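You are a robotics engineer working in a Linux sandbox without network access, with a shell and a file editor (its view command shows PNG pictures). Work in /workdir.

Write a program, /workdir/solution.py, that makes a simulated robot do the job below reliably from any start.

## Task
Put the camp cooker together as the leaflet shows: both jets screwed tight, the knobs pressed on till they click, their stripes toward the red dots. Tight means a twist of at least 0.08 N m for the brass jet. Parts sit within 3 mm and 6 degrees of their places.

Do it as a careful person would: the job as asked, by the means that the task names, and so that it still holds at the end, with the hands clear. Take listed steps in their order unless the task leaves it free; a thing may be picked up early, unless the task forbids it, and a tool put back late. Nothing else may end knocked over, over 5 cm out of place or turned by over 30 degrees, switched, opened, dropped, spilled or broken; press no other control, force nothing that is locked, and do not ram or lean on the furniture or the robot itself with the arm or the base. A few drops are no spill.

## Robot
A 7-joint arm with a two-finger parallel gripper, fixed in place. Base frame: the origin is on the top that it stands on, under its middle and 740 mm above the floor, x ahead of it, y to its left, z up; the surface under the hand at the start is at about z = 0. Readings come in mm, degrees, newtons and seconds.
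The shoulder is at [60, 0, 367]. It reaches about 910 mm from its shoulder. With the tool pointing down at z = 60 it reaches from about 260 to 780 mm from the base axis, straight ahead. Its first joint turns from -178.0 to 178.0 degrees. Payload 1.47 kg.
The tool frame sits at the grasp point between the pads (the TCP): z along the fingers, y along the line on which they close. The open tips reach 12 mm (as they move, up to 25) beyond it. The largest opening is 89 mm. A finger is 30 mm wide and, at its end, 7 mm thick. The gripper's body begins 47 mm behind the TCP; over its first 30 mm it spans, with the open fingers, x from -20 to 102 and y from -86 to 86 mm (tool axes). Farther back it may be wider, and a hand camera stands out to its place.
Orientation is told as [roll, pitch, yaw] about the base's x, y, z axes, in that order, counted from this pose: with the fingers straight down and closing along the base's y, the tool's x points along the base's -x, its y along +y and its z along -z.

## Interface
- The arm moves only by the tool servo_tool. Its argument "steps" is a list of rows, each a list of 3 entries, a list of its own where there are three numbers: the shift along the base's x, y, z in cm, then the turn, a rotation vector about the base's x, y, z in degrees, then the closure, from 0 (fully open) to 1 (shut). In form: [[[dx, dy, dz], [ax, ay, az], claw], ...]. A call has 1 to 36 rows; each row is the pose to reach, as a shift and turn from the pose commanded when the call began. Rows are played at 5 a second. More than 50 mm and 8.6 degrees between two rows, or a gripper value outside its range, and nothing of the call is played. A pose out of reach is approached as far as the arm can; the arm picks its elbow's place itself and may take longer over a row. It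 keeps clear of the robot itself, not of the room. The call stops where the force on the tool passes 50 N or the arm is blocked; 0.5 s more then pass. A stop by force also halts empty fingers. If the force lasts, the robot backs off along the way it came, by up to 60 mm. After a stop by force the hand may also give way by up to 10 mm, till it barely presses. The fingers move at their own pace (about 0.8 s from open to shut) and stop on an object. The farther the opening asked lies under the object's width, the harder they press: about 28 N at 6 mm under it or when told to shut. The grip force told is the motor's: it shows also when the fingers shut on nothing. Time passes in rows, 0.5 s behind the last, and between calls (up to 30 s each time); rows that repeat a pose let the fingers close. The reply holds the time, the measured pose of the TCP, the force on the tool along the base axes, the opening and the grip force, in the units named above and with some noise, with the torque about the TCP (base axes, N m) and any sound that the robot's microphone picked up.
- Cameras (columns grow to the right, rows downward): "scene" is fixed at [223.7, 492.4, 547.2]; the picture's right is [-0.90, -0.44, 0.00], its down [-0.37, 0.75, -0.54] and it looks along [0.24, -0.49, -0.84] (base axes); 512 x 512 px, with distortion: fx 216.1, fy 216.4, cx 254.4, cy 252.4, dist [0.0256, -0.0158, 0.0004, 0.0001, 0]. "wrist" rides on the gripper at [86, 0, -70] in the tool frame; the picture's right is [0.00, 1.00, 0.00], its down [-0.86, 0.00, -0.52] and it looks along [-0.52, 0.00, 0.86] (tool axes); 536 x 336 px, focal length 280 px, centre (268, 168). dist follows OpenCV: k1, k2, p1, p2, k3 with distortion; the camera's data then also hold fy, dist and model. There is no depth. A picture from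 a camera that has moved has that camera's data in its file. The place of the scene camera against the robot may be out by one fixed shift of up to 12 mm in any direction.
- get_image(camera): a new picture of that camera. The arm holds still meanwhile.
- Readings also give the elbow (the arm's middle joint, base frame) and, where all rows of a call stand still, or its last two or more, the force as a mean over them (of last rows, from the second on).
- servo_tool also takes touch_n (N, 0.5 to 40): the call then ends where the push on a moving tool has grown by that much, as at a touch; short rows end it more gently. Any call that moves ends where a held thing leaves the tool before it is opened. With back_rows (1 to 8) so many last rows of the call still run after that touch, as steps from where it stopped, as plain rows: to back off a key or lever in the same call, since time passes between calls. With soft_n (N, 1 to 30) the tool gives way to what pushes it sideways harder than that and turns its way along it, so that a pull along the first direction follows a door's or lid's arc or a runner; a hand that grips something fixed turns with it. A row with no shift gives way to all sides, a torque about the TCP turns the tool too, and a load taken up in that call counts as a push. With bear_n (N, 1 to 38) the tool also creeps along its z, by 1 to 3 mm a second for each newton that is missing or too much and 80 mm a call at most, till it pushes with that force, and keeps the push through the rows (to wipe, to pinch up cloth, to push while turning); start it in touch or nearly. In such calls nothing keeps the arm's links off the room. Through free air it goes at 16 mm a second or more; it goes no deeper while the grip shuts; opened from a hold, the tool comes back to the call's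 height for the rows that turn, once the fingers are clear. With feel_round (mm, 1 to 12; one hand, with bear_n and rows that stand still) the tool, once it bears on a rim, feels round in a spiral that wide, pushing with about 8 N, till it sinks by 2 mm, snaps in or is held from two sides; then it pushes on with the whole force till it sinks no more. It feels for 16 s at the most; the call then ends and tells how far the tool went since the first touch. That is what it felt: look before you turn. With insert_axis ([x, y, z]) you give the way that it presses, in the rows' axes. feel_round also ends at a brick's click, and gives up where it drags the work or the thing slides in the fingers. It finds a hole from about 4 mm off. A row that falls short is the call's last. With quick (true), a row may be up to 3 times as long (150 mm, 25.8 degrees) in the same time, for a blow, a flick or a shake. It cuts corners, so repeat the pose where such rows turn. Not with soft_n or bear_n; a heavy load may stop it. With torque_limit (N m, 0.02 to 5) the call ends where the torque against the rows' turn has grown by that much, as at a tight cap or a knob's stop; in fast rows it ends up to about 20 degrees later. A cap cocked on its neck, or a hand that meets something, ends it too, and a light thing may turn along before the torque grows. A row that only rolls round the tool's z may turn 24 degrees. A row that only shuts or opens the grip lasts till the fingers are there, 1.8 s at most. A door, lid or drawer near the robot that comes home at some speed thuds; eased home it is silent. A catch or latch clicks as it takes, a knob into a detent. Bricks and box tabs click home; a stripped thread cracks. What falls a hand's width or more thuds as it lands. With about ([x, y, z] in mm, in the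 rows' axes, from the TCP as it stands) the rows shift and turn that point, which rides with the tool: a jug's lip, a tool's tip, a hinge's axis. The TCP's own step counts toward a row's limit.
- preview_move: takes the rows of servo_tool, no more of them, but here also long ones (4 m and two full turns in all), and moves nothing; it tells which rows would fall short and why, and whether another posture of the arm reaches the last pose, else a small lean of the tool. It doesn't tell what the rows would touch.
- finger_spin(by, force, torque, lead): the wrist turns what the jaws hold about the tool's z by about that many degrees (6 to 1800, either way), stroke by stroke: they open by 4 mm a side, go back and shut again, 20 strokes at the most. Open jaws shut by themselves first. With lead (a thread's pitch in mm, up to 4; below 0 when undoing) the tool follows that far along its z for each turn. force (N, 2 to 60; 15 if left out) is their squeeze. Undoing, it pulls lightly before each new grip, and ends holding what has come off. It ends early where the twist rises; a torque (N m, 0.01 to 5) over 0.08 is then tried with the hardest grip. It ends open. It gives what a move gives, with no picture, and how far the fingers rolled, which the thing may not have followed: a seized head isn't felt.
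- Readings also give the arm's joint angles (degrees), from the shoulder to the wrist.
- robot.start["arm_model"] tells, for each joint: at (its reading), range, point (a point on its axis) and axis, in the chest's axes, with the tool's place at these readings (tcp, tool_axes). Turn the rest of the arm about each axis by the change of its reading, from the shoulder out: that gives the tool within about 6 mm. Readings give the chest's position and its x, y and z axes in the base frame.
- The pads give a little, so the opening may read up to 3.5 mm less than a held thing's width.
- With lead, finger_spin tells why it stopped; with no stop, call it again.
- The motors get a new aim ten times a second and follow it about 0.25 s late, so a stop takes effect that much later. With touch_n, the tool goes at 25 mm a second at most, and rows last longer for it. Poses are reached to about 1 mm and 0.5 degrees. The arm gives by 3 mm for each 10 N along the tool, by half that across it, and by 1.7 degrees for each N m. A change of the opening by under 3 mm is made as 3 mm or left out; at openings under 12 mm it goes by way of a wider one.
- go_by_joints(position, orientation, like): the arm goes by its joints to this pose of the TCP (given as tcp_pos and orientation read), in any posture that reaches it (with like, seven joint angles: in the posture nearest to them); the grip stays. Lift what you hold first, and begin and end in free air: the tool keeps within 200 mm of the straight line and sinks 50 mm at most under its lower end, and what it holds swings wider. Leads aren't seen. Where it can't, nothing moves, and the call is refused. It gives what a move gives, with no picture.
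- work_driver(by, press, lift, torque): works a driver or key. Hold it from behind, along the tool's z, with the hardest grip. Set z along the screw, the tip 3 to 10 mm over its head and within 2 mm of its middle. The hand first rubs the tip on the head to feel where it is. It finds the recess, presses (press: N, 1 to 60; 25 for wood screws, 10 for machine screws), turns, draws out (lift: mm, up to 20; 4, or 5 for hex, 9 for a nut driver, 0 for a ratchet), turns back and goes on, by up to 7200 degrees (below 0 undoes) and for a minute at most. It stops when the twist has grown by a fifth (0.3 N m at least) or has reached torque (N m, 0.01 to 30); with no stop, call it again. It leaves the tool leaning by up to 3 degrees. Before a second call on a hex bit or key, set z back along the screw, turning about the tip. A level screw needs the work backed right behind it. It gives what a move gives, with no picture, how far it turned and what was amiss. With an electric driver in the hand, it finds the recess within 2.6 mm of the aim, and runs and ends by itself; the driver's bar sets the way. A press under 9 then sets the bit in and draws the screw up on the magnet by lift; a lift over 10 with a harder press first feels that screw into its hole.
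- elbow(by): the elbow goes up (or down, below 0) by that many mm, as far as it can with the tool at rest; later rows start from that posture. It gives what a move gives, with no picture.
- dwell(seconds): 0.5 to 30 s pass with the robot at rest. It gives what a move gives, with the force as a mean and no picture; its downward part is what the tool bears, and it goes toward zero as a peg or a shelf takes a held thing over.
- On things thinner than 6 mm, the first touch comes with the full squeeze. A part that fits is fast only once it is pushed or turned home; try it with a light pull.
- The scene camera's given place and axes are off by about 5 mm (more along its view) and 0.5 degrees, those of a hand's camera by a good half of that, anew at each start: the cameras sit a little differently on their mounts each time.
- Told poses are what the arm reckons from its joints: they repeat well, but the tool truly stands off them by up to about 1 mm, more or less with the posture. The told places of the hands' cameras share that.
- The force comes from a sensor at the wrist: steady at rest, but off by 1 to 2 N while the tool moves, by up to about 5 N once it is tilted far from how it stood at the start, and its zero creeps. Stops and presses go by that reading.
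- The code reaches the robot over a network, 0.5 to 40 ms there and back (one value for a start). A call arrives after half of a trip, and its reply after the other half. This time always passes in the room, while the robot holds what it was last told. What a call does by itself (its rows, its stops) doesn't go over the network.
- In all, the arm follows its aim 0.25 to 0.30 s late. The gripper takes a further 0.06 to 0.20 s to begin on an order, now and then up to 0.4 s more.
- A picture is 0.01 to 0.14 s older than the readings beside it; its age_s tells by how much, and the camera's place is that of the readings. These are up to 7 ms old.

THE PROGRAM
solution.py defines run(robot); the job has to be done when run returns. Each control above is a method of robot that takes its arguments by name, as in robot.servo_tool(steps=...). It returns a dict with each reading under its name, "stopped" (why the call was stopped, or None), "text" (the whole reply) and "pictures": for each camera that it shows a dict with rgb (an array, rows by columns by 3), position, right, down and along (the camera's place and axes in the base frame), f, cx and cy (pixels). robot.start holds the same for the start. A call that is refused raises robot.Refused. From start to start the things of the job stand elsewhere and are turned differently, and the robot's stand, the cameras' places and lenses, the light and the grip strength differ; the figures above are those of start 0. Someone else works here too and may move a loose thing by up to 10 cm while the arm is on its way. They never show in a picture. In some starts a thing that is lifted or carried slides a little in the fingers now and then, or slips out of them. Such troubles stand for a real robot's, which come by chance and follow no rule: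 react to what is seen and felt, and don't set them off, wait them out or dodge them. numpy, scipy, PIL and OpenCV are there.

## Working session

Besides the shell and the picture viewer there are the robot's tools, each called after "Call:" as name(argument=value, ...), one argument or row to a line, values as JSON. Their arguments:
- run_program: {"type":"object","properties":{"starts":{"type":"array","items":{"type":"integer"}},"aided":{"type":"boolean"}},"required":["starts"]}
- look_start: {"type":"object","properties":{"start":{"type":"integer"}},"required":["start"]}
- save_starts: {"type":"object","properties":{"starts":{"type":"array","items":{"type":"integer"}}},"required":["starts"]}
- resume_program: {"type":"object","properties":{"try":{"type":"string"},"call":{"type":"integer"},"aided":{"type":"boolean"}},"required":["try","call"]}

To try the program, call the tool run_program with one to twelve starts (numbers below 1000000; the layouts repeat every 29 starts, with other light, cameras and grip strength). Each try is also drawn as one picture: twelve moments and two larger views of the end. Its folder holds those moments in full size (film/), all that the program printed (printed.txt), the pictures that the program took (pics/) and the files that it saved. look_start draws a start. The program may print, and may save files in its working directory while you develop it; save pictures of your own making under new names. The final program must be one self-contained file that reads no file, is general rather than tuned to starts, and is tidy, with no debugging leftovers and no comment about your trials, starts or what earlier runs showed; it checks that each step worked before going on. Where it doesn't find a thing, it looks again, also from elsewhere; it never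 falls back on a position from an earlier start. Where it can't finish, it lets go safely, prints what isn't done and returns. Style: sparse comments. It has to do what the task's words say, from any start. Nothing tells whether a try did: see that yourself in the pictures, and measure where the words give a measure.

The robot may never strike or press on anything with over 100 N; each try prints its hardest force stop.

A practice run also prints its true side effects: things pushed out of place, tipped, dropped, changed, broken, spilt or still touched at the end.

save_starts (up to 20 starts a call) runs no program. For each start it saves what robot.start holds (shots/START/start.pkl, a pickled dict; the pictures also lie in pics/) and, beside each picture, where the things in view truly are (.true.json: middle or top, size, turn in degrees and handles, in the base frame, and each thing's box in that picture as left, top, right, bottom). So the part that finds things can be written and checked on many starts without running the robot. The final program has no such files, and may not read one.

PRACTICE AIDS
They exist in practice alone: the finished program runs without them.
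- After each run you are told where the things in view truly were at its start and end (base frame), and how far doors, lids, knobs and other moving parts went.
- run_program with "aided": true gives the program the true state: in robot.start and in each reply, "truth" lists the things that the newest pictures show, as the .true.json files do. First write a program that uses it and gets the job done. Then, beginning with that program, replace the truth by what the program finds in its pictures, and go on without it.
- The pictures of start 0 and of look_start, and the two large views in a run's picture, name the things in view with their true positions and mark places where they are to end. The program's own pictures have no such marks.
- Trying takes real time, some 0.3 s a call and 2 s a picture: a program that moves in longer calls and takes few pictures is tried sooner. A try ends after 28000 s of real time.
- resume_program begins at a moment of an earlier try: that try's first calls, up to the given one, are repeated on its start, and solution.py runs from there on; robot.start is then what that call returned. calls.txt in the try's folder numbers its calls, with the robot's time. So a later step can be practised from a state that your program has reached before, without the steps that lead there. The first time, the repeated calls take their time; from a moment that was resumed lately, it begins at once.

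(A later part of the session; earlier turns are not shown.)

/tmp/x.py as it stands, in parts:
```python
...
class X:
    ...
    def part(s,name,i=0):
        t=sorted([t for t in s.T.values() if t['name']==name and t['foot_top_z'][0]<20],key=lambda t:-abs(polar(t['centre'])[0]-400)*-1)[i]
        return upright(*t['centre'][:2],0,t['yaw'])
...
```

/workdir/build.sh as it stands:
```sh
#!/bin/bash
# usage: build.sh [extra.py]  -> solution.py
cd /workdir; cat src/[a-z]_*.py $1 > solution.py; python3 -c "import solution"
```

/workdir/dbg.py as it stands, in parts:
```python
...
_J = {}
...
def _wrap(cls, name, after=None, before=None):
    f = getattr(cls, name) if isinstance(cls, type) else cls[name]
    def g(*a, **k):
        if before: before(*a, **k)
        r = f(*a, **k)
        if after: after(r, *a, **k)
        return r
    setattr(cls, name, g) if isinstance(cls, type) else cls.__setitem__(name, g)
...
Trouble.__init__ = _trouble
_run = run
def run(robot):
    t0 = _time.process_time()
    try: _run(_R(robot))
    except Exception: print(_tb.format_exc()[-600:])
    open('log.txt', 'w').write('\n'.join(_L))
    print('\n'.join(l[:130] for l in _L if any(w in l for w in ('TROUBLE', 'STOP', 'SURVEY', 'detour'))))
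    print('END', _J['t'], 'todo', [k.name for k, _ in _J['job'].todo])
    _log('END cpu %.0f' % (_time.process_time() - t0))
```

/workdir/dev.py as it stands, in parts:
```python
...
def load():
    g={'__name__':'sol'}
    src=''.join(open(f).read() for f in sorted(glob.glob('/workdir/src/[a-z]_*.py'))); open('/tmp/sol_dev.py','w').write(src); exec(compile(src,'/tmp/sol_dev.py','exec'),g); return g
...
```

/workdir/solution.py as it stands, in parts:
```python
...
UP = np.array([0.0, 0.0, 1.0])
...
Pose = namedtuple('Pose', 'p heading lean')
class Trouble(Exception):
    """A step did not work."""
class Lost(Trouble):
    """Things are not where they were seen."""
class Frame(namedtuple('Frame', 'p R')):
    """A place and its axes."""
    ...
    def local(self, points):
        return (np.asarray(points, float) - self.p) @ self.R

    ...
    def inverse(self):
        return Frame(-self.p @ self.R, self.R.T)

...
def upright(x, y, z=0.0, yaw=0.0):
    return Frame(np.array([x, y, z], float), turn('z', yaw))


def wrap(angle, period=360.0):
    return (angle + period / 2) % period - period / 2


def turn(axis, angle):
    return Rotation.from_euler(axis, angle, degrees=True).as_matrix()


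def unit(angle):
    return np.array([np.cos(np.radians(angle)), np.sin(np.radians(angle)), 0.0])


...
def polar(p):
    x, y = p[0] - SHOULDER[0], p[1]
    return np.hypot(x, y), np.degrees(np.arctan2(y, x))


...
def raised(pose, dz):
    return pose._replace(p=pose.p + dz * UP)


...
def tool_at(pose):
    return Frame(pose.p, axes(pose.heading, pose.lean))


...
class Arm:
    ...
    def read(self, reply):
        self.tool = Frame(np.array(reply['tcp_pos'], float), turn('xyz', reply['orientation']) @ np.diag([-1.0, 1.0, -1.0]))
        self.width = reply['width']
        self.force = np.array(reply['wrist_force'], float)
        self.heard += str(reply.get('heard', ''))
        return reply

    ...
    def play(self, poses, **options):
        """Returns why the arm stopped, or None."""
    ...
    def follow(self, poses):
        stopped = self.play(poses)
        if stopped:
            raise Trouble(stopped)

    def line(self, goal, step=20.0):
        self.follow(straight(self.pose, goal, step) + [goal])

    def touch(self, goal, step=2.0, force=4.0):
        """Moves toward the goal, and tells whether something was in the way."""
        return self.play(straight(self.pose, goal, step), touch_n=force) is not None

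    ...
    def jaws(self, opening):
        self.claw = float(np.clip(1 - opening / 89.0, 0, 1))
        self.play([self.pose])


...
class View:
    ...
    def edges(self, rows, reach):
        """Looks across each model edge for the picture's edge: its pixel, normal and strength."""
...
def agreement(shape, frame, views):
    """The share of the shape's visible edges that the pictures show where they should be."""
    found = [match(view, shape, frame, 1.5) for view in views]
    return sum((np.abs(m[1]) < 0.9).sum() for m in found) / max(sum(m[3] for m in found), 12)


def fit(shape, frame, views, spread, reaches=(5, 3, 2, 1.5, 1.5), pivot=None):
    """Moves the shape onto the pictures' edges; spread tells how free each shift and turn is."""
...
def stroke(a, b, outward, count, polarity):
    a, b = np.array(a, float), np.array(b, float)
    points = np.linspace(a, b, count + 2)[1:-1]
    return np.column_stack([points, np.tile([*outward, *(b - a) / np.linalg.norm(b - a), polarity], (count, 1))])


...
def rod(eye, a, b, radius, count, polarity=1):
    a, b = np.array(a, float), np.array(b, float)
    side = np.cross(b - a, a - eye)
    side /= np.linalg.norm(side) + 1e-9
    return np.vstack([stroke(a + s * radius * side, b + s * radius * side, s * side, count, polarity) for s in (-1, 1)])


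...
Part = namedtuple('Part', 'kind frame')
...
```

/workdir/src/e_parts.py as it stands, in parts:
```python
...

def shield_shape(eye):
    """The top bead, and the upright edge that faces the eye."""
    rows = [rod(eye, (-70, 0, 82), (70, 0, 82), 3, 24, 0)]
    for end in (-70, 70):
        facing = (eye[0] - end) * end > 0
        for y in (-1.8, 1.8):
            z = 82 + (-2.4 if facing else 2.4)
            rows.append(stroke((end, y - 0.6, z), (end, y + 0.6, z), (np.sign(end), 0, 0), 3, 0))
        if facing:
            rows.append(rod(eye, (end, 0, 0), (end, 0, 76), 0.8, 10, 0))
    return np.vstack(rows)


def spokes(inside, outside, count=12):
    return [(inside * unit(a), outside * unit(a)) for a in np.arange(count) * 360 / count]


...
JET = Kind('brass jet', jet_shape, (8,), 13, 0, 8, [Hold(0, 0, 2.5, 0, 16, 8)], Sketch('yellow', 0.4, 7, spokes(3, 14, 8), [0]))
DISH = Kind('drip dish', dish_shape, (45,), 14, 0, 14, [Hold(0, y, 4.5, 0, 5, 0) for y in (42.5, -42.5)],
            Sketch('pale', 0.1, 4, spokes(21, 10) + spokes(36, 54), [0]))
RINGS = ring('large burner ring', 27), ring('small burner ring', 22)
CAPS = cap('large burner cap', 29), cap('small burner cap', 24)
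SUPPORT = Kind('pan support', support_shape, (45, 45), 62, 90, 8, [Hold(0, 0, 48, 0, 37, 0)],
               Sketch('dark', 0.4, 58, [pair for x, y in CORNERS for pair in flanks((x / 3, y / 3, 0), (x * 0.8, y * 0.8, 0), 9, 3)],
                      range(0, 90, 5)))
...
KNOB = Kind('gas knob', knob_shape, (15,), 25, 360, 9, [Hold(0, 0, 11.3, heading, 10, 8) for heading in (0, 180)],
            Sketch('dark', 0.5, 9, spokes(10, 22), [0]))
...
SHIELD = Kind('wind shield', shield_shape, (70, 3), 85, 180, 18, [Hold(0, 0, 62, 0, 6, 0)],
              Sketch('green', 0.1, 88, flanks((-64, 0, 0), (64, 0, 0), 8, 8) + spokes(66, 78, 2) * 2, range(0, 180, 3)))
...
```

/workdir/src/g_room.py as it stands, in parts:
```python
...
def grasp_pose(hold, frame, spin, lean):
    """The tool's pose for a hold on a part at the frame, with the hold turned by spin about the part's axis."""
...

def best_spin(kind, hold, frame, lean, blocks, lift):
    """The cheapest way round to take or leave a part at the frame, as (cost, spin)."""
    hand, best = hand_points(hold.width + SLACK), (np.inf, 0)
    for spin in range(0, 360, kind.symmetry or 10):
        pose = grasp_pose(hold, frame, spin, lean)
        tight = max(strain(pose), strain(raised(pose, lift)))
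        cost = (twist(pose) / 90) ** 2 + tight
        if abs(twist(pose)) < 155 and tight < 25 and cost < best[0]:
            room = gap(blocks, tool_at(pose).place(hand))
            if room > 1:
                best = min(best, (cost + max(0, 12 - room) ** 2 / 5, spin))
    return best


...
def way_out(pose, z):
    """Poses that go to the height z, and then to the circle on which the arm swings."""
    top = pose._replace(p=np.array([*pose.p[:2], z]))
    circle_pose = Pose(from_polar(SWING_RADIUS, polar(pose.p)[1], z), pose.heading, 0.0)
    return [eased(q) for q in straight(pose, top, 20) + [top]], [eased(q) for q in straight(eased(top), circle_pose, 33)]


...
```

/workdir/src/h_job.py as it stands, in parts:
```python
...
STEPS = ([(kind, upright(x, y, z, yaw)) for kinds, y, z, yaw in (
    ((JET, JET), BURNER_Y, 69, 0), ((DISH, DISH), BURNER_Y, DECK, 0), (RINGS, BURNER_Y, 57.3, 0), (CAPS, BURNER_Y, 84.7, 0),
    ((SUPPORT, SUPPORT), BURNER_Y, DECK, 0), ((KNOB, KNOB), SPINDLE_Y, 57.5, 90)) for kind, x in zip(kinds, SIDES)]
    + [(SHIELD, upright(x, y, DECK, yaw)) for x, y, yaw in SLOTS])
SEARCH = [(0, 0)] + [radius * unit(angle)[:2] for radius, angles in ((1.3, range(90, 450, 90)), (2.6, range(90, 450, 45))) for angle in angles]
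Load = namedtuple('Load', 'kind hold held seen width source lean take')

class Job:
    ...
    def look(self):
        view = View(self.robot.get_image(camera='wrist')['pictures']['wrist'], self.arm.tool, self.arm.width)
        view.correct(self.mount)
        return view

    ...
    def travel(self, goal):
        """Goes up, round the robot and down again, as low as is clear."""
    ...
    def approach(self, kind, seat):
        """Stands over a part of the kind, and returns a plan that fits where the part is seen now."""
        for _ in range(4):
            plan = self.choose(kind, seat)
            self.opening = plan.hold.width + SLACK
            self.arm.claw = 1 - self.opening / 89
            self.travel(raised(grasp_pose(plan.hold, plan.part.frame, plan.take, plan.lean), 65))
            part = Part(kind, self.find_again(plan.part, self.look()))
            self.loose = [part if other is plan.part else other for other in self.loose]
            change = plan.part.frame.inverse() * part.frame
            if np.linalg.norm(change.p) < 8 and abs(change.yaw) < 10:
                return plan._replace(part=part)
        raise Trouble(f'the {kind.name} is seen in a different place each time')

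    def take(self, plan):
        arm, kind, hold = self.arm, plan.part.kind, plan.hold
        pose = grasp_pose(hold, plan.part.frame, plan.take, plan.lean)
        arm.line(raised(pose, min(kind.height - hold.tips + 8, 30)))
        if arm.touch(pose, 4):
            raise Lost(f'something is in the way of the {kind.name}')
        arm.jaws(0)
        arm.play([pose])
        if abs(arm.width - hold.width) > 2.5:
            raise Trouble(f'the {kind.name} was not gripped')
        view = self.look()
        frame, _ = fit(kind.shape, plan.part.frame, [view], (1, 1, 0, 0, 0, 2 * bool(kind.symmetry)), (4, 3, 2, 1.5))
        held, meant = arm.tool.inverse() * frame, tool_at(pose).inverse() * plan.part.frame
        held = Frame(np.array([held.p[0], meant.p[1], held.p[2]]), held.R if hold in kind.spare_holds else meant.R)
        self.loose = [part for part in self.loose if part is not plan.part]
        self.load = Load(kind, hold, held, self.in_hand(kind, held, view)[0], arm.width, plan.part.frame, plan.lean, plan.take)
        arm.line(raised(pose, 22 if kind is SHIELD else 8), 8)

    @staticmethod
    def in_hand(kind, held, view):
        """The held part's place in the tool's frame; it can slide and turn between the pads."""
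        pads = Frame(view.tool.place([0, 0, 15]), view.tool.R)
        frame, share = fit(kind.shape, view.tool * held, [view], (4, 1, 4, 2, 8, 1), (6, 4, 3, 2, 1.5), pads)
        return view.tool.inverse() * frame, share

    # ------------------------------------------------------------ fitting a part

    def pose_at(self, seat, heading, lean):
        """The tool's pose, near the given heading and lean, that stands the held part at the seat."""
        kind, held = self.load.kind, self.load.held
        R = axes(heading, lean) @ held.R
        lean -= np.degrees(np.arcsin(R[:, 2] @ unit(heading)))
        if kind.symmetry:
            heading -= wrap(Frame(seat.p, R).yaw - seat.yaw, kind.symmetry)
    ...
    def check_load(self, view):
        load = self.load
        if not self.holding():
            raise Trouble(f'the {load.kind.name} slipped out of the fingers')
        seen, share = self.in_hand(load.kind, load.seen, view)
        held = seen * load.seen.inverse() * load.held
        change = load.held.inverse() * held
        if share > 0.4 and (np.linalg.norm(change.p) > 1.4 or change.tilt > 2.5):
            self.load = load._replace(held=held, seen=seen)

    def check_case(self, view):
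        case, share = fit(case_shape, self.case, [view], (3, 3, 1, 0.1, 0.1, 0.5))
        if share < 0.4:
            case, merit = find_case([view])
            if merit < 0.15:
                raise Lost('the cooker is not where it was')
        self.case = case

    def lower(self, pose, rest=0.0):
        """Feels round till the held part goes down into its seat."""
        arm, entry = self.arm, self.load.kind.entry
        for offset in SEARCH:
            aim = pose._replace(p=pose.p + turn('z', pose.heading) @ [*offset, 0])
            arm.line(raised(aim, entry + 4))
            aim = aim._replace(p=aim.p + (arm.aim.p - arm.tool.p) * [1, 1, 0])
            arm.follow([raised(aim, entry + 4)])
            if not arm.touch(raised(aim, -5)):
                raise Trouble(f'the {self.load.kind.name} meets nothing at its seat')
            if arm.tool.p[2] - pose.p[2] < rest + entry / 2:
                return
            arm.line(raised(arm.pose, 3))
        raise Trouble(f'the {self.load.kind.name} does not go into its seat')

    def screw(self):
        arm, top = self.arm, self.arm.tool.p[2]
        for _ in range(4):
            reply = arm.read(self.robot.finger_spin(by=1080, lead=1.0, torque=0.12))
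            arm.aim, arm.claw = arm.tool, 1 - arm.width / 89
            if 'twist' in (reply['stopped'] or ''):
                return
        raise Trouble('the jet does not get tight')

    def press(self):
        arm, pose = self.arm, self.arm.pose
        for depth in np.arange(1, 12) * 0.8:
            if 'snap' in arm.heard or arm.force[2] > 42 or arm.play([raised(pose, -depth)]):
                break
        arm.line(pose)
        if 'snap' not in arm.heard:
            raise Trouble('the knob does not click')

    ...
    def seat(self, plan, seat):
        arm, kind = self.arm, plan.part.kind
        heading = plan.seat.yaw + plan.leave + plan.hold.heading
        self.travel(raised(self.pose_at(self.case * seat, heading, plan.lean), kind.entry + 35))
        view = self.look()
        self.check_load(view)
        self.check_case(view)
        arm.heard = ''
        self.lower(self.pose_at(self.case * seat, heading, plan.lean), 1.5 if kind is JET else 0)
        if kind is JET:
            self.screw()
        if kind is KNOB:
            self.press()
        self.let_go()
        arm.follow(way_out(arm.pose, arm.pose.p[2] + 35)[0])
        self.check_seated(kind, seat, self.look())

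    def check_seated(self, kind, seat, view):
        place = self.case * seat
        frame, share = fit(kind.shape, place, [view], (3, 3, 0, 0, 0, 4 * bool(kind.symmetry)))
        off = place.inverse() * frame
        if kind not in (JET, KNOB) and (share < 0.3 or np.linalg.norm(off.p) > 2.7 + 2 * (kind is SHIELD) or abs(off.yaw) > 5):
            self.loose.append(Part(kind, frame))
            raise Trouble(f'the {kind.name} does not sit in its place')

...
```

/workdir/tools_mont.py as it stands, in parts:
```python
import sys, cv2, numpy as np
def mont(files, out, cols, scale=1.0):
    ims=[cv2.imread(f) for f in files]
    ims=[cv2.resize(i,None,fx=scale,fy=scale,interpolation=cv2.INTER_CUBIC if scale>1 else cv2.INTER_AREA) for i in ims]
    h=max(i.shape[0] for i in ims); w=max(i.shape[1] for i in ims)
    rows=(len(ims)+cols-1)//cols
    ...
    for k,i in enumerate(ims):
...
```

```bash
cd /workdir
python3 - <<'E'
s=open('/workdir/src/e_parts.py').read()
a=s.index('def shield_shape'); b=s.index('def spokes')
s=s[:a]+'''def bead_ends(eye):
    return np.vstack([stroke((end, y - 0.7, z), (end, y + 0.7, z), (np.sign(end), 0, 0), 6, 0)
                      for end in (-70, 70) for z in [82 + (-2.4 if (eye[0] - end) * end > 0 else 2.4)] for y in (-1.8, 1.8)])


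def shield_shape(eye):
    """The bead along the top and, from the side, the upright edges."""
    rows = [rod(eye, (-70, 0, 82), (70, 0, 82), 3, 24, 0), bead_ends(eye)]
    if abs(eye[1]) > 15:
        rows += [stroke((end, 0, 25), (end, 0, 78), (np.sign(end), 0, 0), 14, 0) for end in (-70, 70)]
    return np.vstack(rows)


'''+s[b:]
open('/workdir/src/e_parts.py','w').write(s)

s=open('/workdir/src/g_room.py').read()
s=s.replace('''def best_spin(''','''def side_look(shield):
    """A pose from which both ends of a shield and one of its faces show."""
    bearing = polar(shield.p)[1]
    heading = bearing + wrap(shield.yaw + 90 - bearing, 180)
    return Pose(shield.p + 160 * UP - 45 * unit(heading), heading, 0.0)


def best_spin(''')
open('/workdir/src/g_room.py','w').write(s)

s=open('/workdir/src/h_job.py').read()
a=s.index('SEARCH = '); b=s.index('Load = ')
s=s[:a]+"OFFSETS = np.array([(x, y, 0) for x in np.arange(-4, 4.1, 0.4) for y in np.arange(-5.2, 5.3, 0.4)])\n"+s[b:]
s=s.replace("'kind hold held seen width source lean take'","'kind hold held width source lean take'")
s=s.replace("            self.travel(raised(grasp_pose(plan.hold, plan.part.frame, plan.take, plan.lean), 65))\n",
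"""            pose = grasp_pose(plan.hold, plan.part.frame, plan.take, plan.lean)
            self.travel(side_look(plan.part.frame) if kind is SHIELD else raised(pose, 65))
""")
a=s.index('    def take(self'); b=s.index('    # ------------------------------------------------------------ fitting')
s=s[:a]+'''    def take(self, plan):
        arm, kind, hold = self.arm, plan.part.kind, plan.hold
        pose = grasp_pose(hold, plan.part.frame, plan.take, plan.lean)
        if kind is SHIELD:
            self.travel(raised(pose, 50))
        arm.line(raised(pose, min(kind.height - hold.tips + 8, 32)))
        if arm.touch(pose, 3):
            raise Lost(f'something is in the way of the {kind.name}')
        arm.jaws(0)
        arm.play([pose])
        if abs(arm.width - hold.width) > 2.5:
            raise Trouble(f'the {kind.name} was not gripped')
        view = self.look()
        frame, _ = fit(kind.shape, plan.part.frame, [view], (1, 1, 0, 0, 0, 2 * bool(kind.symmetry)), (6, 4, 3, 2, 1.5))
        if kind is SHIELD and agreement(bead_ends, frame, [view]) < 0.4:
            raise Trouble('the wind shield was gripped off its middle')
        before, after, meant = arm.tool.local(plan.part.frame.p), arm.tool.local(frame.p), tool_at(pose).inverse() * plan.part.frame
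        place = after if abs(after[0] - before[0]) > 1.5 else (before + after) / 2
        held = Frame(np.array([place[0], meant.p[1], place[2]]), meant.R)
        self.loose = [part for part in self.loose if part is not plan.part]
        self.load = Load(kind, hold, held, arm.width, plan.part.frame, plan.lean, plan.take)
        arm.line(raised(pose, 26 if kind is SHIELD else 8), 8)

'''+s[b:]
a=s.index('        seen, share = self.in_hand'); b=s.index('    def check_case')
s=s[:a]+'''        pads = upright(*view.tool.place([0, 0, 15]), self.arm.pose.heading)
        frame, share = fit(load.kind.shape, view.tool * load.held, [view], (0, 1, 4, 0, 0, 0), (8, 6, 4, 3, 2, 1.5), pads)
        slide = (frame.p - view.tool.place(load.held.p))[2]
        if slide < -1:
            self.load = load._replace(held=load.held._replace(p=load.held.p + slide * view.tool.R[2]))

'''+s[b:]
a=s.index('    def lower(self'); b=s.index('    def screw')
s=s[:a]+'''    def lower(self, pose):
        """Lowers the held part into its seat; where it catches, tries the likeliest offset not yet tried."""
        arm, kind = self.arm, self.load.kind
        R = turn('z', pose.heading)
        likely = np.exp(-0.5 * ((OFFSETS / [1.5, 2.5 if kind is SHIELD else 1.2, 1]) ** 2).sum(1))
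        height = kind.entry + 7
        for _ in range(16):
            aim = pose._replace(p=pose.p + R @ OFFSETS[likely.argmax()])
            arm.line(raised(aim, height))
            if not arm.touch(raised(aim, -6), 1.0, 3.0):
                raise Trouble(f'the {kind.name} meets nothing at its seat')
            reached = (arm.tool.p - pose.p) @ R
            if reached[2] < (5.5 if kind is JET else min(kind.entry / 2, 5)):
                return
            likely *= 1 - 0.9 * np.exp(-0.5 * (((OFFSETS - reached) / [0.8, 1.5 if kind is SHIELD else 0.8, np.inf]) ** 2).sum(1))
            height = max(reached[2], kind.entry) + 3
            arm.follow([raised(arm.pose, height - reached[2])])
        raise Trouble(f'the {kind.name} does not go into its seat')

'''+s[b:]
s=s.replace("np.arange(1, 12) * 0.8","range(1, 20)").replace("arm.force[2] > 42","arm.force[2] > 41").replace("        arm.line(pose)\n        if 'snap'","        arm.line(pose, 4)\n        if 'snap'")
s=s.replace(", 1.5 if kind is JET else 0)",")")
s=s.replace("        arm.follow(way_out(arm.pose, arm.pose.p[2] + 35)[0])\n","""        if kind is SHIELD:
            self.travel(side_look(self.case * seat))
        else:
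            arm.follow(way_out(arm.pose, arm.pose.p[2] + 35)[0])
""")
s=s.replace("(3, 3, 0, 0, 0, 4 * bool(kind.symmetry)))\n        off","(3, 3, 0, 0, 0, 4 * bool(kind.symmetry)), (8, 5, 3, 2, 1.5))\n        off").replace("share < 0.3 or","share < 0.45 or")
open('/workdir/src/h_job.py','w').write(s)
E
cat > res.py <<'E'


# ======== resume helper: restores the job from a snapshot saved by dbg.py
E
python3 - <<'E'
s=open('/workdir/dbg.py').read()
s=s.replace("_run = run\n",'''_KINDS = {k.name: k for k in (JET, DISH, *RINGS, *CAPS, SUPPORT, KNOB, SHIELD)}
_SNAP = {}
def _f(f): return f and (f.p.tolist(), f.R.tolist())
def _F(f): return f and Frame(np.array(f[0]), np.array(f[1]))
def _snap(job, *a):
    _SNAP[_J.get('n', 0)] = dict(mount=job.mount.tolist(), case=_f(job.case), leaflet=_f(job.leaflet), loose=[(p.kind.name, _f(p.frame)) for p in job.loose],
        table=[p.tolist() for p in job.table], rack=[_f(f) for f in job.rack], done=len(job.done), claw=job.arm.claw)
_wrap(Job, 'fit_part', before=_snap)
def _restore(d):
    survey = Job.survey
    def first(job):
        Job.survey = survey
        job.mount, job.case, job.leaflet = np.array(d['mount']), _F(d['case']), _F(d['leaflet'])
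        job.loose = [Part(_KINDS[n], _F(f)) for n, f in d['loose']]; job.table = [np.array(p) for p in d['table']]; job.rack = [_F(f) for f in d['rack']]
        job.done, job.todo, job.arm.claw = list(STEPS[:d['done']]), list(STEPS[d['done']:]), d['claw']
    Job.survey = first
_run = run
''')
s=s.replace("    open('log.txt'","    __import__('json').dump(_SNAP, open('snap.json', 'w'))\n    open('log.txt'")
open('/workdir/dbg.py','w').write(s)
E
cat > resume.sh <<'E'
#!/bin/bash
# resume.sh RUN DONE [extra.py]: builds solution.py that goes on from the step DONE of RUN; prints the call number
python3 - "$1" "$2" <<'P'
import json,sys
S=json.load(open(f'/workdir/runs/{sys.argv[1]}/snap.json')); n=min(int(k) for k,v in S.items() if v['done']==int(sys.argv[2]))
open('/tmp/r.py','w').write(open('/workdir/dbg.py').read()+'\n_restore(%r)\n_J["n"]=%d\n'%(S[str(n)],n)); print('call',n)
P
[ -n "$3" ] && cat "$3" >> /tmp/r.py
/workdir/build.sh /tmp/r.py
E
chmod +x resume.sh; rm res.py; ./build.sh dbg.py; python3 -c "exec(open('solution.py').read())"
```

```text
(no output)
```

Call:
run_program(
  starts=[1,7],
)

```text
start 1: the program ran to its end; ended at 955 s after 565 calls; force stops 0; side effects: none; picture: runs/023_start1/film.png
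truly, at the start (base frame, mm): cooker case middle [351.0, 59.0, 39.0], turned -107.0 degrees; drip dish middle [312.0, 544.0, 7.0], turned 102.0 degrees; large burner ring middle [315.0, -477.0, 17.0], turned -54.0 degrees; large burner cap middle [165.0, -400.0, 8.0], turned -10.0 degrees; pan support middle [62.0, 320.0, 31.0], turned -16.0 degrees; drip dish middle [435.0, -272.0, 7.0], turned -112.0 degrees; small burner ring middle [247.0, -222.0, 17.0], turned 168.0 degrees; small burner cap middle [254.0, -380.0, 8.0], turned 148.0 degrees; pan support middle [450.0, -444.0, 31.0], turned 154.0 degrees; wind shield middle [244.0, 368.0, 49.0], turned -94.0 degrees; wind shield middle [286.0, 365.0, 49.0], turned -94.0 degrees; wind shield middle [328.0, 362.0, 49.0], turned -94.0 degrees; wind shield middle [370.0, 359.0, 49.0], turned -94.0 degrees; gas knob middle [23.0, -282.0, 13.0], turned -66.0 degrees; gas knob middle [540.0, -293.0, 13.0], turned 34.0 degrees; cooker leaflet middle [641.0, 11.0, 133.0], turned -89.0 degrees
truly, at the end (base frame, mm): cooker case middle [350.0, 60.0, 39.0], turned -107.0 degrees; drip dish middle [386.0, 139.0, 62.0], turned 37.0 degrees; large burner ring middle [387.0, 140.0, 74.0], turned 30.0 degrees; large burner cap middle [387.0, 140.0, 93.0], turned 89.0 degrees; pan support middle [387.0, 139.0, 86.0], turned -107.0 degrees; drip dish middle [340.0, -14.0, 62.0], turned -89.0 degrees; small burner ring middle [340.0, -14.0, 74.0], turned -149.0 degrees; small burner cap middle [340.0, -14.0, 93.0], turned -160.0 degrees; pan support middle [341.0, -14.0, 86.0], turned 163.0 degrees; wind shield middle [244.0, 368.0, 49.0], turned -94.0 degrees; wind shield middle [286.0, 365.0, 49.0], turned -94.0 degrees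; wind shield middle [328.0, 362.0, 49.0], turned -94.0 degrees; wind shield middle [370.0, 359.0, 49.0], turned -94.0 degrees; gas knob middle [297.0, 167.0, 70.0], turned -107.0 degrees; gas knob middle [173.0, -106.0, 11.0], turned 152.0 degrees
[47 59s] SURVEY 16 of 16 [354.8  64.7   0.2] -106.9 [-1.2  0.7  2.1 -0.3 -0.   0.3] [546.  12.   0.]
[55 82s] TROUBLE the brass jet was not gripped
[59 87s] TROUBLE the brass jet is not where it was
[108 149s] SURVEY 16 of 16 [354.8  64.7   0.3] -106.8 [-1.3  1.   2.  -0.3 -0.   0.2] [544.  10.   0.]
[132 285s] BRASS JET [ 159.4 -166.5] cost 11 lean 9 detour r192 b-59 t0 r296 b-77 t0
[286 612s] STOP servo_tool stopped in row 10: the held thing left the tool; the commanded pose is now the measured one [235.3, -34
[286 612s] TROUBLE stopped in row 10: the held thing left the tool; the commanded pose is now the measured one
[320 648s] SURVEY 9 of 9 [353.6  64.8   0.4] -106.8 [-1.3  1.   2.  -0.3 -0.   0.2] [542.  12.   0.]
[414 788s] GAS KNOB [ 539.  -293.6] cost 11 lean 0 detour r561 b-31 t39 r384 b-61 t-30
[426 808s] STOP go_by_joints the held thing left the tool; the commanded pose is now the measured one [259.0, -276.8, 143.0] [0.4,
[426 808s] TROUBLE the held thing left the tool; the commanded pose is now the measured one
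[460 842s] SURVEY 4 of 5 [353.7  64.9   0.6] -106.8 [-1.3  1.   2.  -0.3 -0.   0.2] [544.  12.   0.]
[460 842s] TROUBLE no gas knob was found
[494 877s] SURVEY 4 of 5 [353.8  64.7   0.4] -106.9 [-1.3  1.   2.  -0.3 -0.   0.2] [542.  12.   0.]
[494 877s] TROUBLE no gas knob was found
[528 912s] SURVEY 4 of 5 [353.5  64.6   0.8] -106.8 [-1.3  1.   2.  -0.3 -0.   0.2] [542.  10.   0.]
[528 912s] TROUBLE no gas knob was found
[562 948s] SURVEY 4 of 5 [353.3  64.8   0.4] -106.8 [-1.3  1.   2.  -0.3 -0.   0.2] [542.  12.   0.]
[562 948s] TROUBLE no gas knob was found
END 955.2 todo ['gas knob', 'wind shield', 'wind shield', 'wind shield', 'wind shield']

start 7: the program ran to its end; ended at 910 s after 462 calls; force stops 0; side effects: none; picture: runs/023_start7/film.png
truly, at the start (base frame, mm): cooker case middle [295.0, 206.0, 39.0], turned 92.0 degrees; drip dish middle [123.0, 615.0, 7.0], turned -114.0 degrees; large burner ring middle [425.0, -232.0, 17.0], turned 164.0 degrees; large burner cap middle [159.0, -140.0, 8.0], turned 10.0 degrees; pan support middle [75.0, 337.0, 31.0], turned 122.0 degrees; drip dish middle [477.0, -88.0, 7.0], turned 84.0 degrees; small burner ring middle [295.0, -46.0, 17.0], turned 114.0 degrees; small burner cap middle [376.0, -77.0, 8.0], turned 41.0 degrees; pan support middle [537.0, -253.0, 31.0], turned 178.0 degrees; wind shield middle [242.0, 502.0, 49.0], turned -80.0 degrees; wind shield middle [284.0, 509.0, 49.0], turned -80.0 degrees; wind shield middle [325.0, 517.0, 49.0], turned -80.0 degrees; wind shield middle [366.0, 524.0, 49.0], turned -80.0 degrees; gas knob middle [232.0, -202.0, 13.0], turned -59.0 degrees; gas knob middle [215.0, -49.0, 13.0], turned 84.0 degrees; cooker leaflet middle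 [582.0, 223.0, 133.0], turned -93.0 degrees
truly, at the end (base frame, mm): cooker case middle [295.0, 206.0, 39.0], turned 92.0 degrees; drip dish middle [286.0, 118.0, 62.0], turned 177.0 degrees; large burner ring middle [285.0, 119.0, 74.0], turned -135.0 degrees; large burner cap middle [285.0, 118.0, 93.0], turned 82.0 degrees; pan support middle [281.0, 279.0, 86.0], turned 91.0 degrees; drip dish middle [280.0, 278.0, 62.0], turned 156.0 degrees; small burner cap middle [280.0, 279.0, 93.0], turned 102.0 degrees; pan support middle [285.0, 118.0, 86.0], turned -178.0 degrees; wind shield middle [291.0, 37.0, 98.0], turned -178.0 degrees; wind shield middle [283.0, 357.0, 98.0], turned -178.0 degrees; wind shield middle [201.0, 120.0, 98.0], turned -88.0 degrees; wind shield middle [202.0, 273.0, 97.0], turned -88.0 degrees; gas knob middle [379.0, 121.0, 70.0], turned 92.0 degrees; gas knob middle [375.0, 281.0, 70.0], turned 91.0 degrees; shield rack middle [303.0, 513.0, 13.0], turned -80.0 degrees
[47 59s] SURVEY 16 of 16 [292.7 198.9  -0.1] 91.4 [ 2.1 -2.4 -5.6 -0.1  0.2 -0.1] [480. 230.   0.]
[449 896s] TROUBLE the wind shield does not sit in its place
[453 900s] TROUBLE no clear way to move the wind shield
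[455 902s] TROUBLE no clear way to move the wind shield
[457 904s] TROUBLE no clear way to move the wind shield
[459 905s] TROUBLE no clear way to move the wind shield
END 909.5 todo ['wind shield']
```

```bash
cd /workdir
grep -A70 -m1 "WIND SHIELD" runs/023_start7/log.txt | grep -v -E "width|check_load" | cut -c1-100 | head -36; python3 tools_mont.py v/a.png 4 0.72 $(ls runs/023_start7/pics/*wrist.png | tail -8) $(ls runs/023_start1/pics/*wrist.png | tail -4)
```

```text
[324 677s] WIND SHIELD [242.2 501.6] cost 0 lean 0  r533 b70 t29 r233 b9 t-8
[328 682s]     find_again [ 2.1 -0.3  0. ] [ 0.  -0.  -0.1] 0.61
[336 696s]     take [-0.7  0.1 -0. ] [-0.   0.   0.1] 0.88
[341 705s]     check_case [ 0.5 -0.1  0.1] [ 0.   0.  -0.1] 0.65
[343 709s]     touch [ 0.3  0.4 24.2] [-0.3  0.1  1.1] w 5.7
[346 713s]     touch [ 0.5 -0.  21.1] [1.1 1.2 1. ] w 5.7
[349 720s]     touch [-0.9 -0.2  6.1] [-0.7 -0.4  0.9] w 5.7
[355 730s]     check_seated [-2.7 -0.3 -0. ] [ 0.  -0.  -0.2] 0.48
[355 730s] WIND SHIELD [284.9 509.3] cost 1 lean 0  r556 b66 t33 r422 b58 t-56
[360 739s]     find_again [0.7 1.2 0. ] [ 0.  -0.  -0.6] 0.61
[368 753s]     take [-0.3  0.7 -0. ] [-0.   0.   0.3] 1.00
[373 763s]     check_case [-1.1  0.  -0.3] [0. 0. 0.] 0.66
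[375 767s]     touch [ 0.6  0.4 23.5] [-1.  -0.2  0.8] w 5.7
[378 770s]     touch [-0.2  0.3 23.5] [-0.5  0.2  0.7] w 5.7
[381 778s]     touch [-0.3 -0.3  5.6] [-0.4  0.4  1.1] w 5.7
[387 786s]     check_seated [-0.9  0.7 -0. ] [ 0.  -0.  -0.2] 0.61
[387 786s] WIND SHIELD [327.2 516.6] cost 6 lean 12  r584 b62 t36 r188 b41 t50
[391 794s]     find_again [-2.6 -0.6 -0. ] [-0.  -0.   0.1] 0.57
[399 808s]     take [-0.9  0.4  0.2] [0.1 0.  0.4] 0.58
[404 818s]     check_case [-0.1  0.8  0.2] [-0.  0. -0.] 0.40
[406 825s]     touch [0.5 0.2 6.4] [-0.3  0.   0.6] w 5.7
[412 835s]     check_seated [-0.6  0.3  0. ] [ 0.  -0.   0.1] 0.50
[412 835s] WIND SHIELD [368.1 524.1] cost 0 lean 0  r607 b59 t39 r305 b62 t28
[416 841s]     find_again [0. 1. 0.] [-0.   0.  -0.2] 0.74
[424 856s]     take [0.3 0.2 0. ] [ 0.  -0.   0.2] 0.84
[429 865s]     check_case [ 0.1 -0.7  0.4] [ 0. -0.  0.] 0.44
[431 869s]     touch [ 0.6  0.1 23. ] [-0.8 -0.6  1.7] w 5.7
[434 873s]     touch [-0.5  0.6 22.9] [-0.7 -0.3  0.1] w 5.7
[437 877s]     touch [ 0.3 -0.5 22.8] [-0.5  0.   0.6] w 5.7
[440 880s]     touch [ 0.1 -0.4 22.8] [-0.9 -0.2  0.6] w 5.7
[443 888s]     touch [-0.3  0.4  5.3] [-1.  -0.2  1. ] w 5.7
[449 896s]     check_seated [-0.1  0.9  0. ] [-0.   0.  -0.1] 0.32
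[449 896s] TROUBLE the wind shield does not sit in its place
[451 898s] WIND SHIELD [198.8 271.2] cost 0 lean 0  r304 b62 t28 r305 b62 t28
[453 900s]     find_again [-0.   2.5  0. ] [ 0. -0.  0.] 0.38
[453 900s] TROUBLE no clear way to move the wind shield
```

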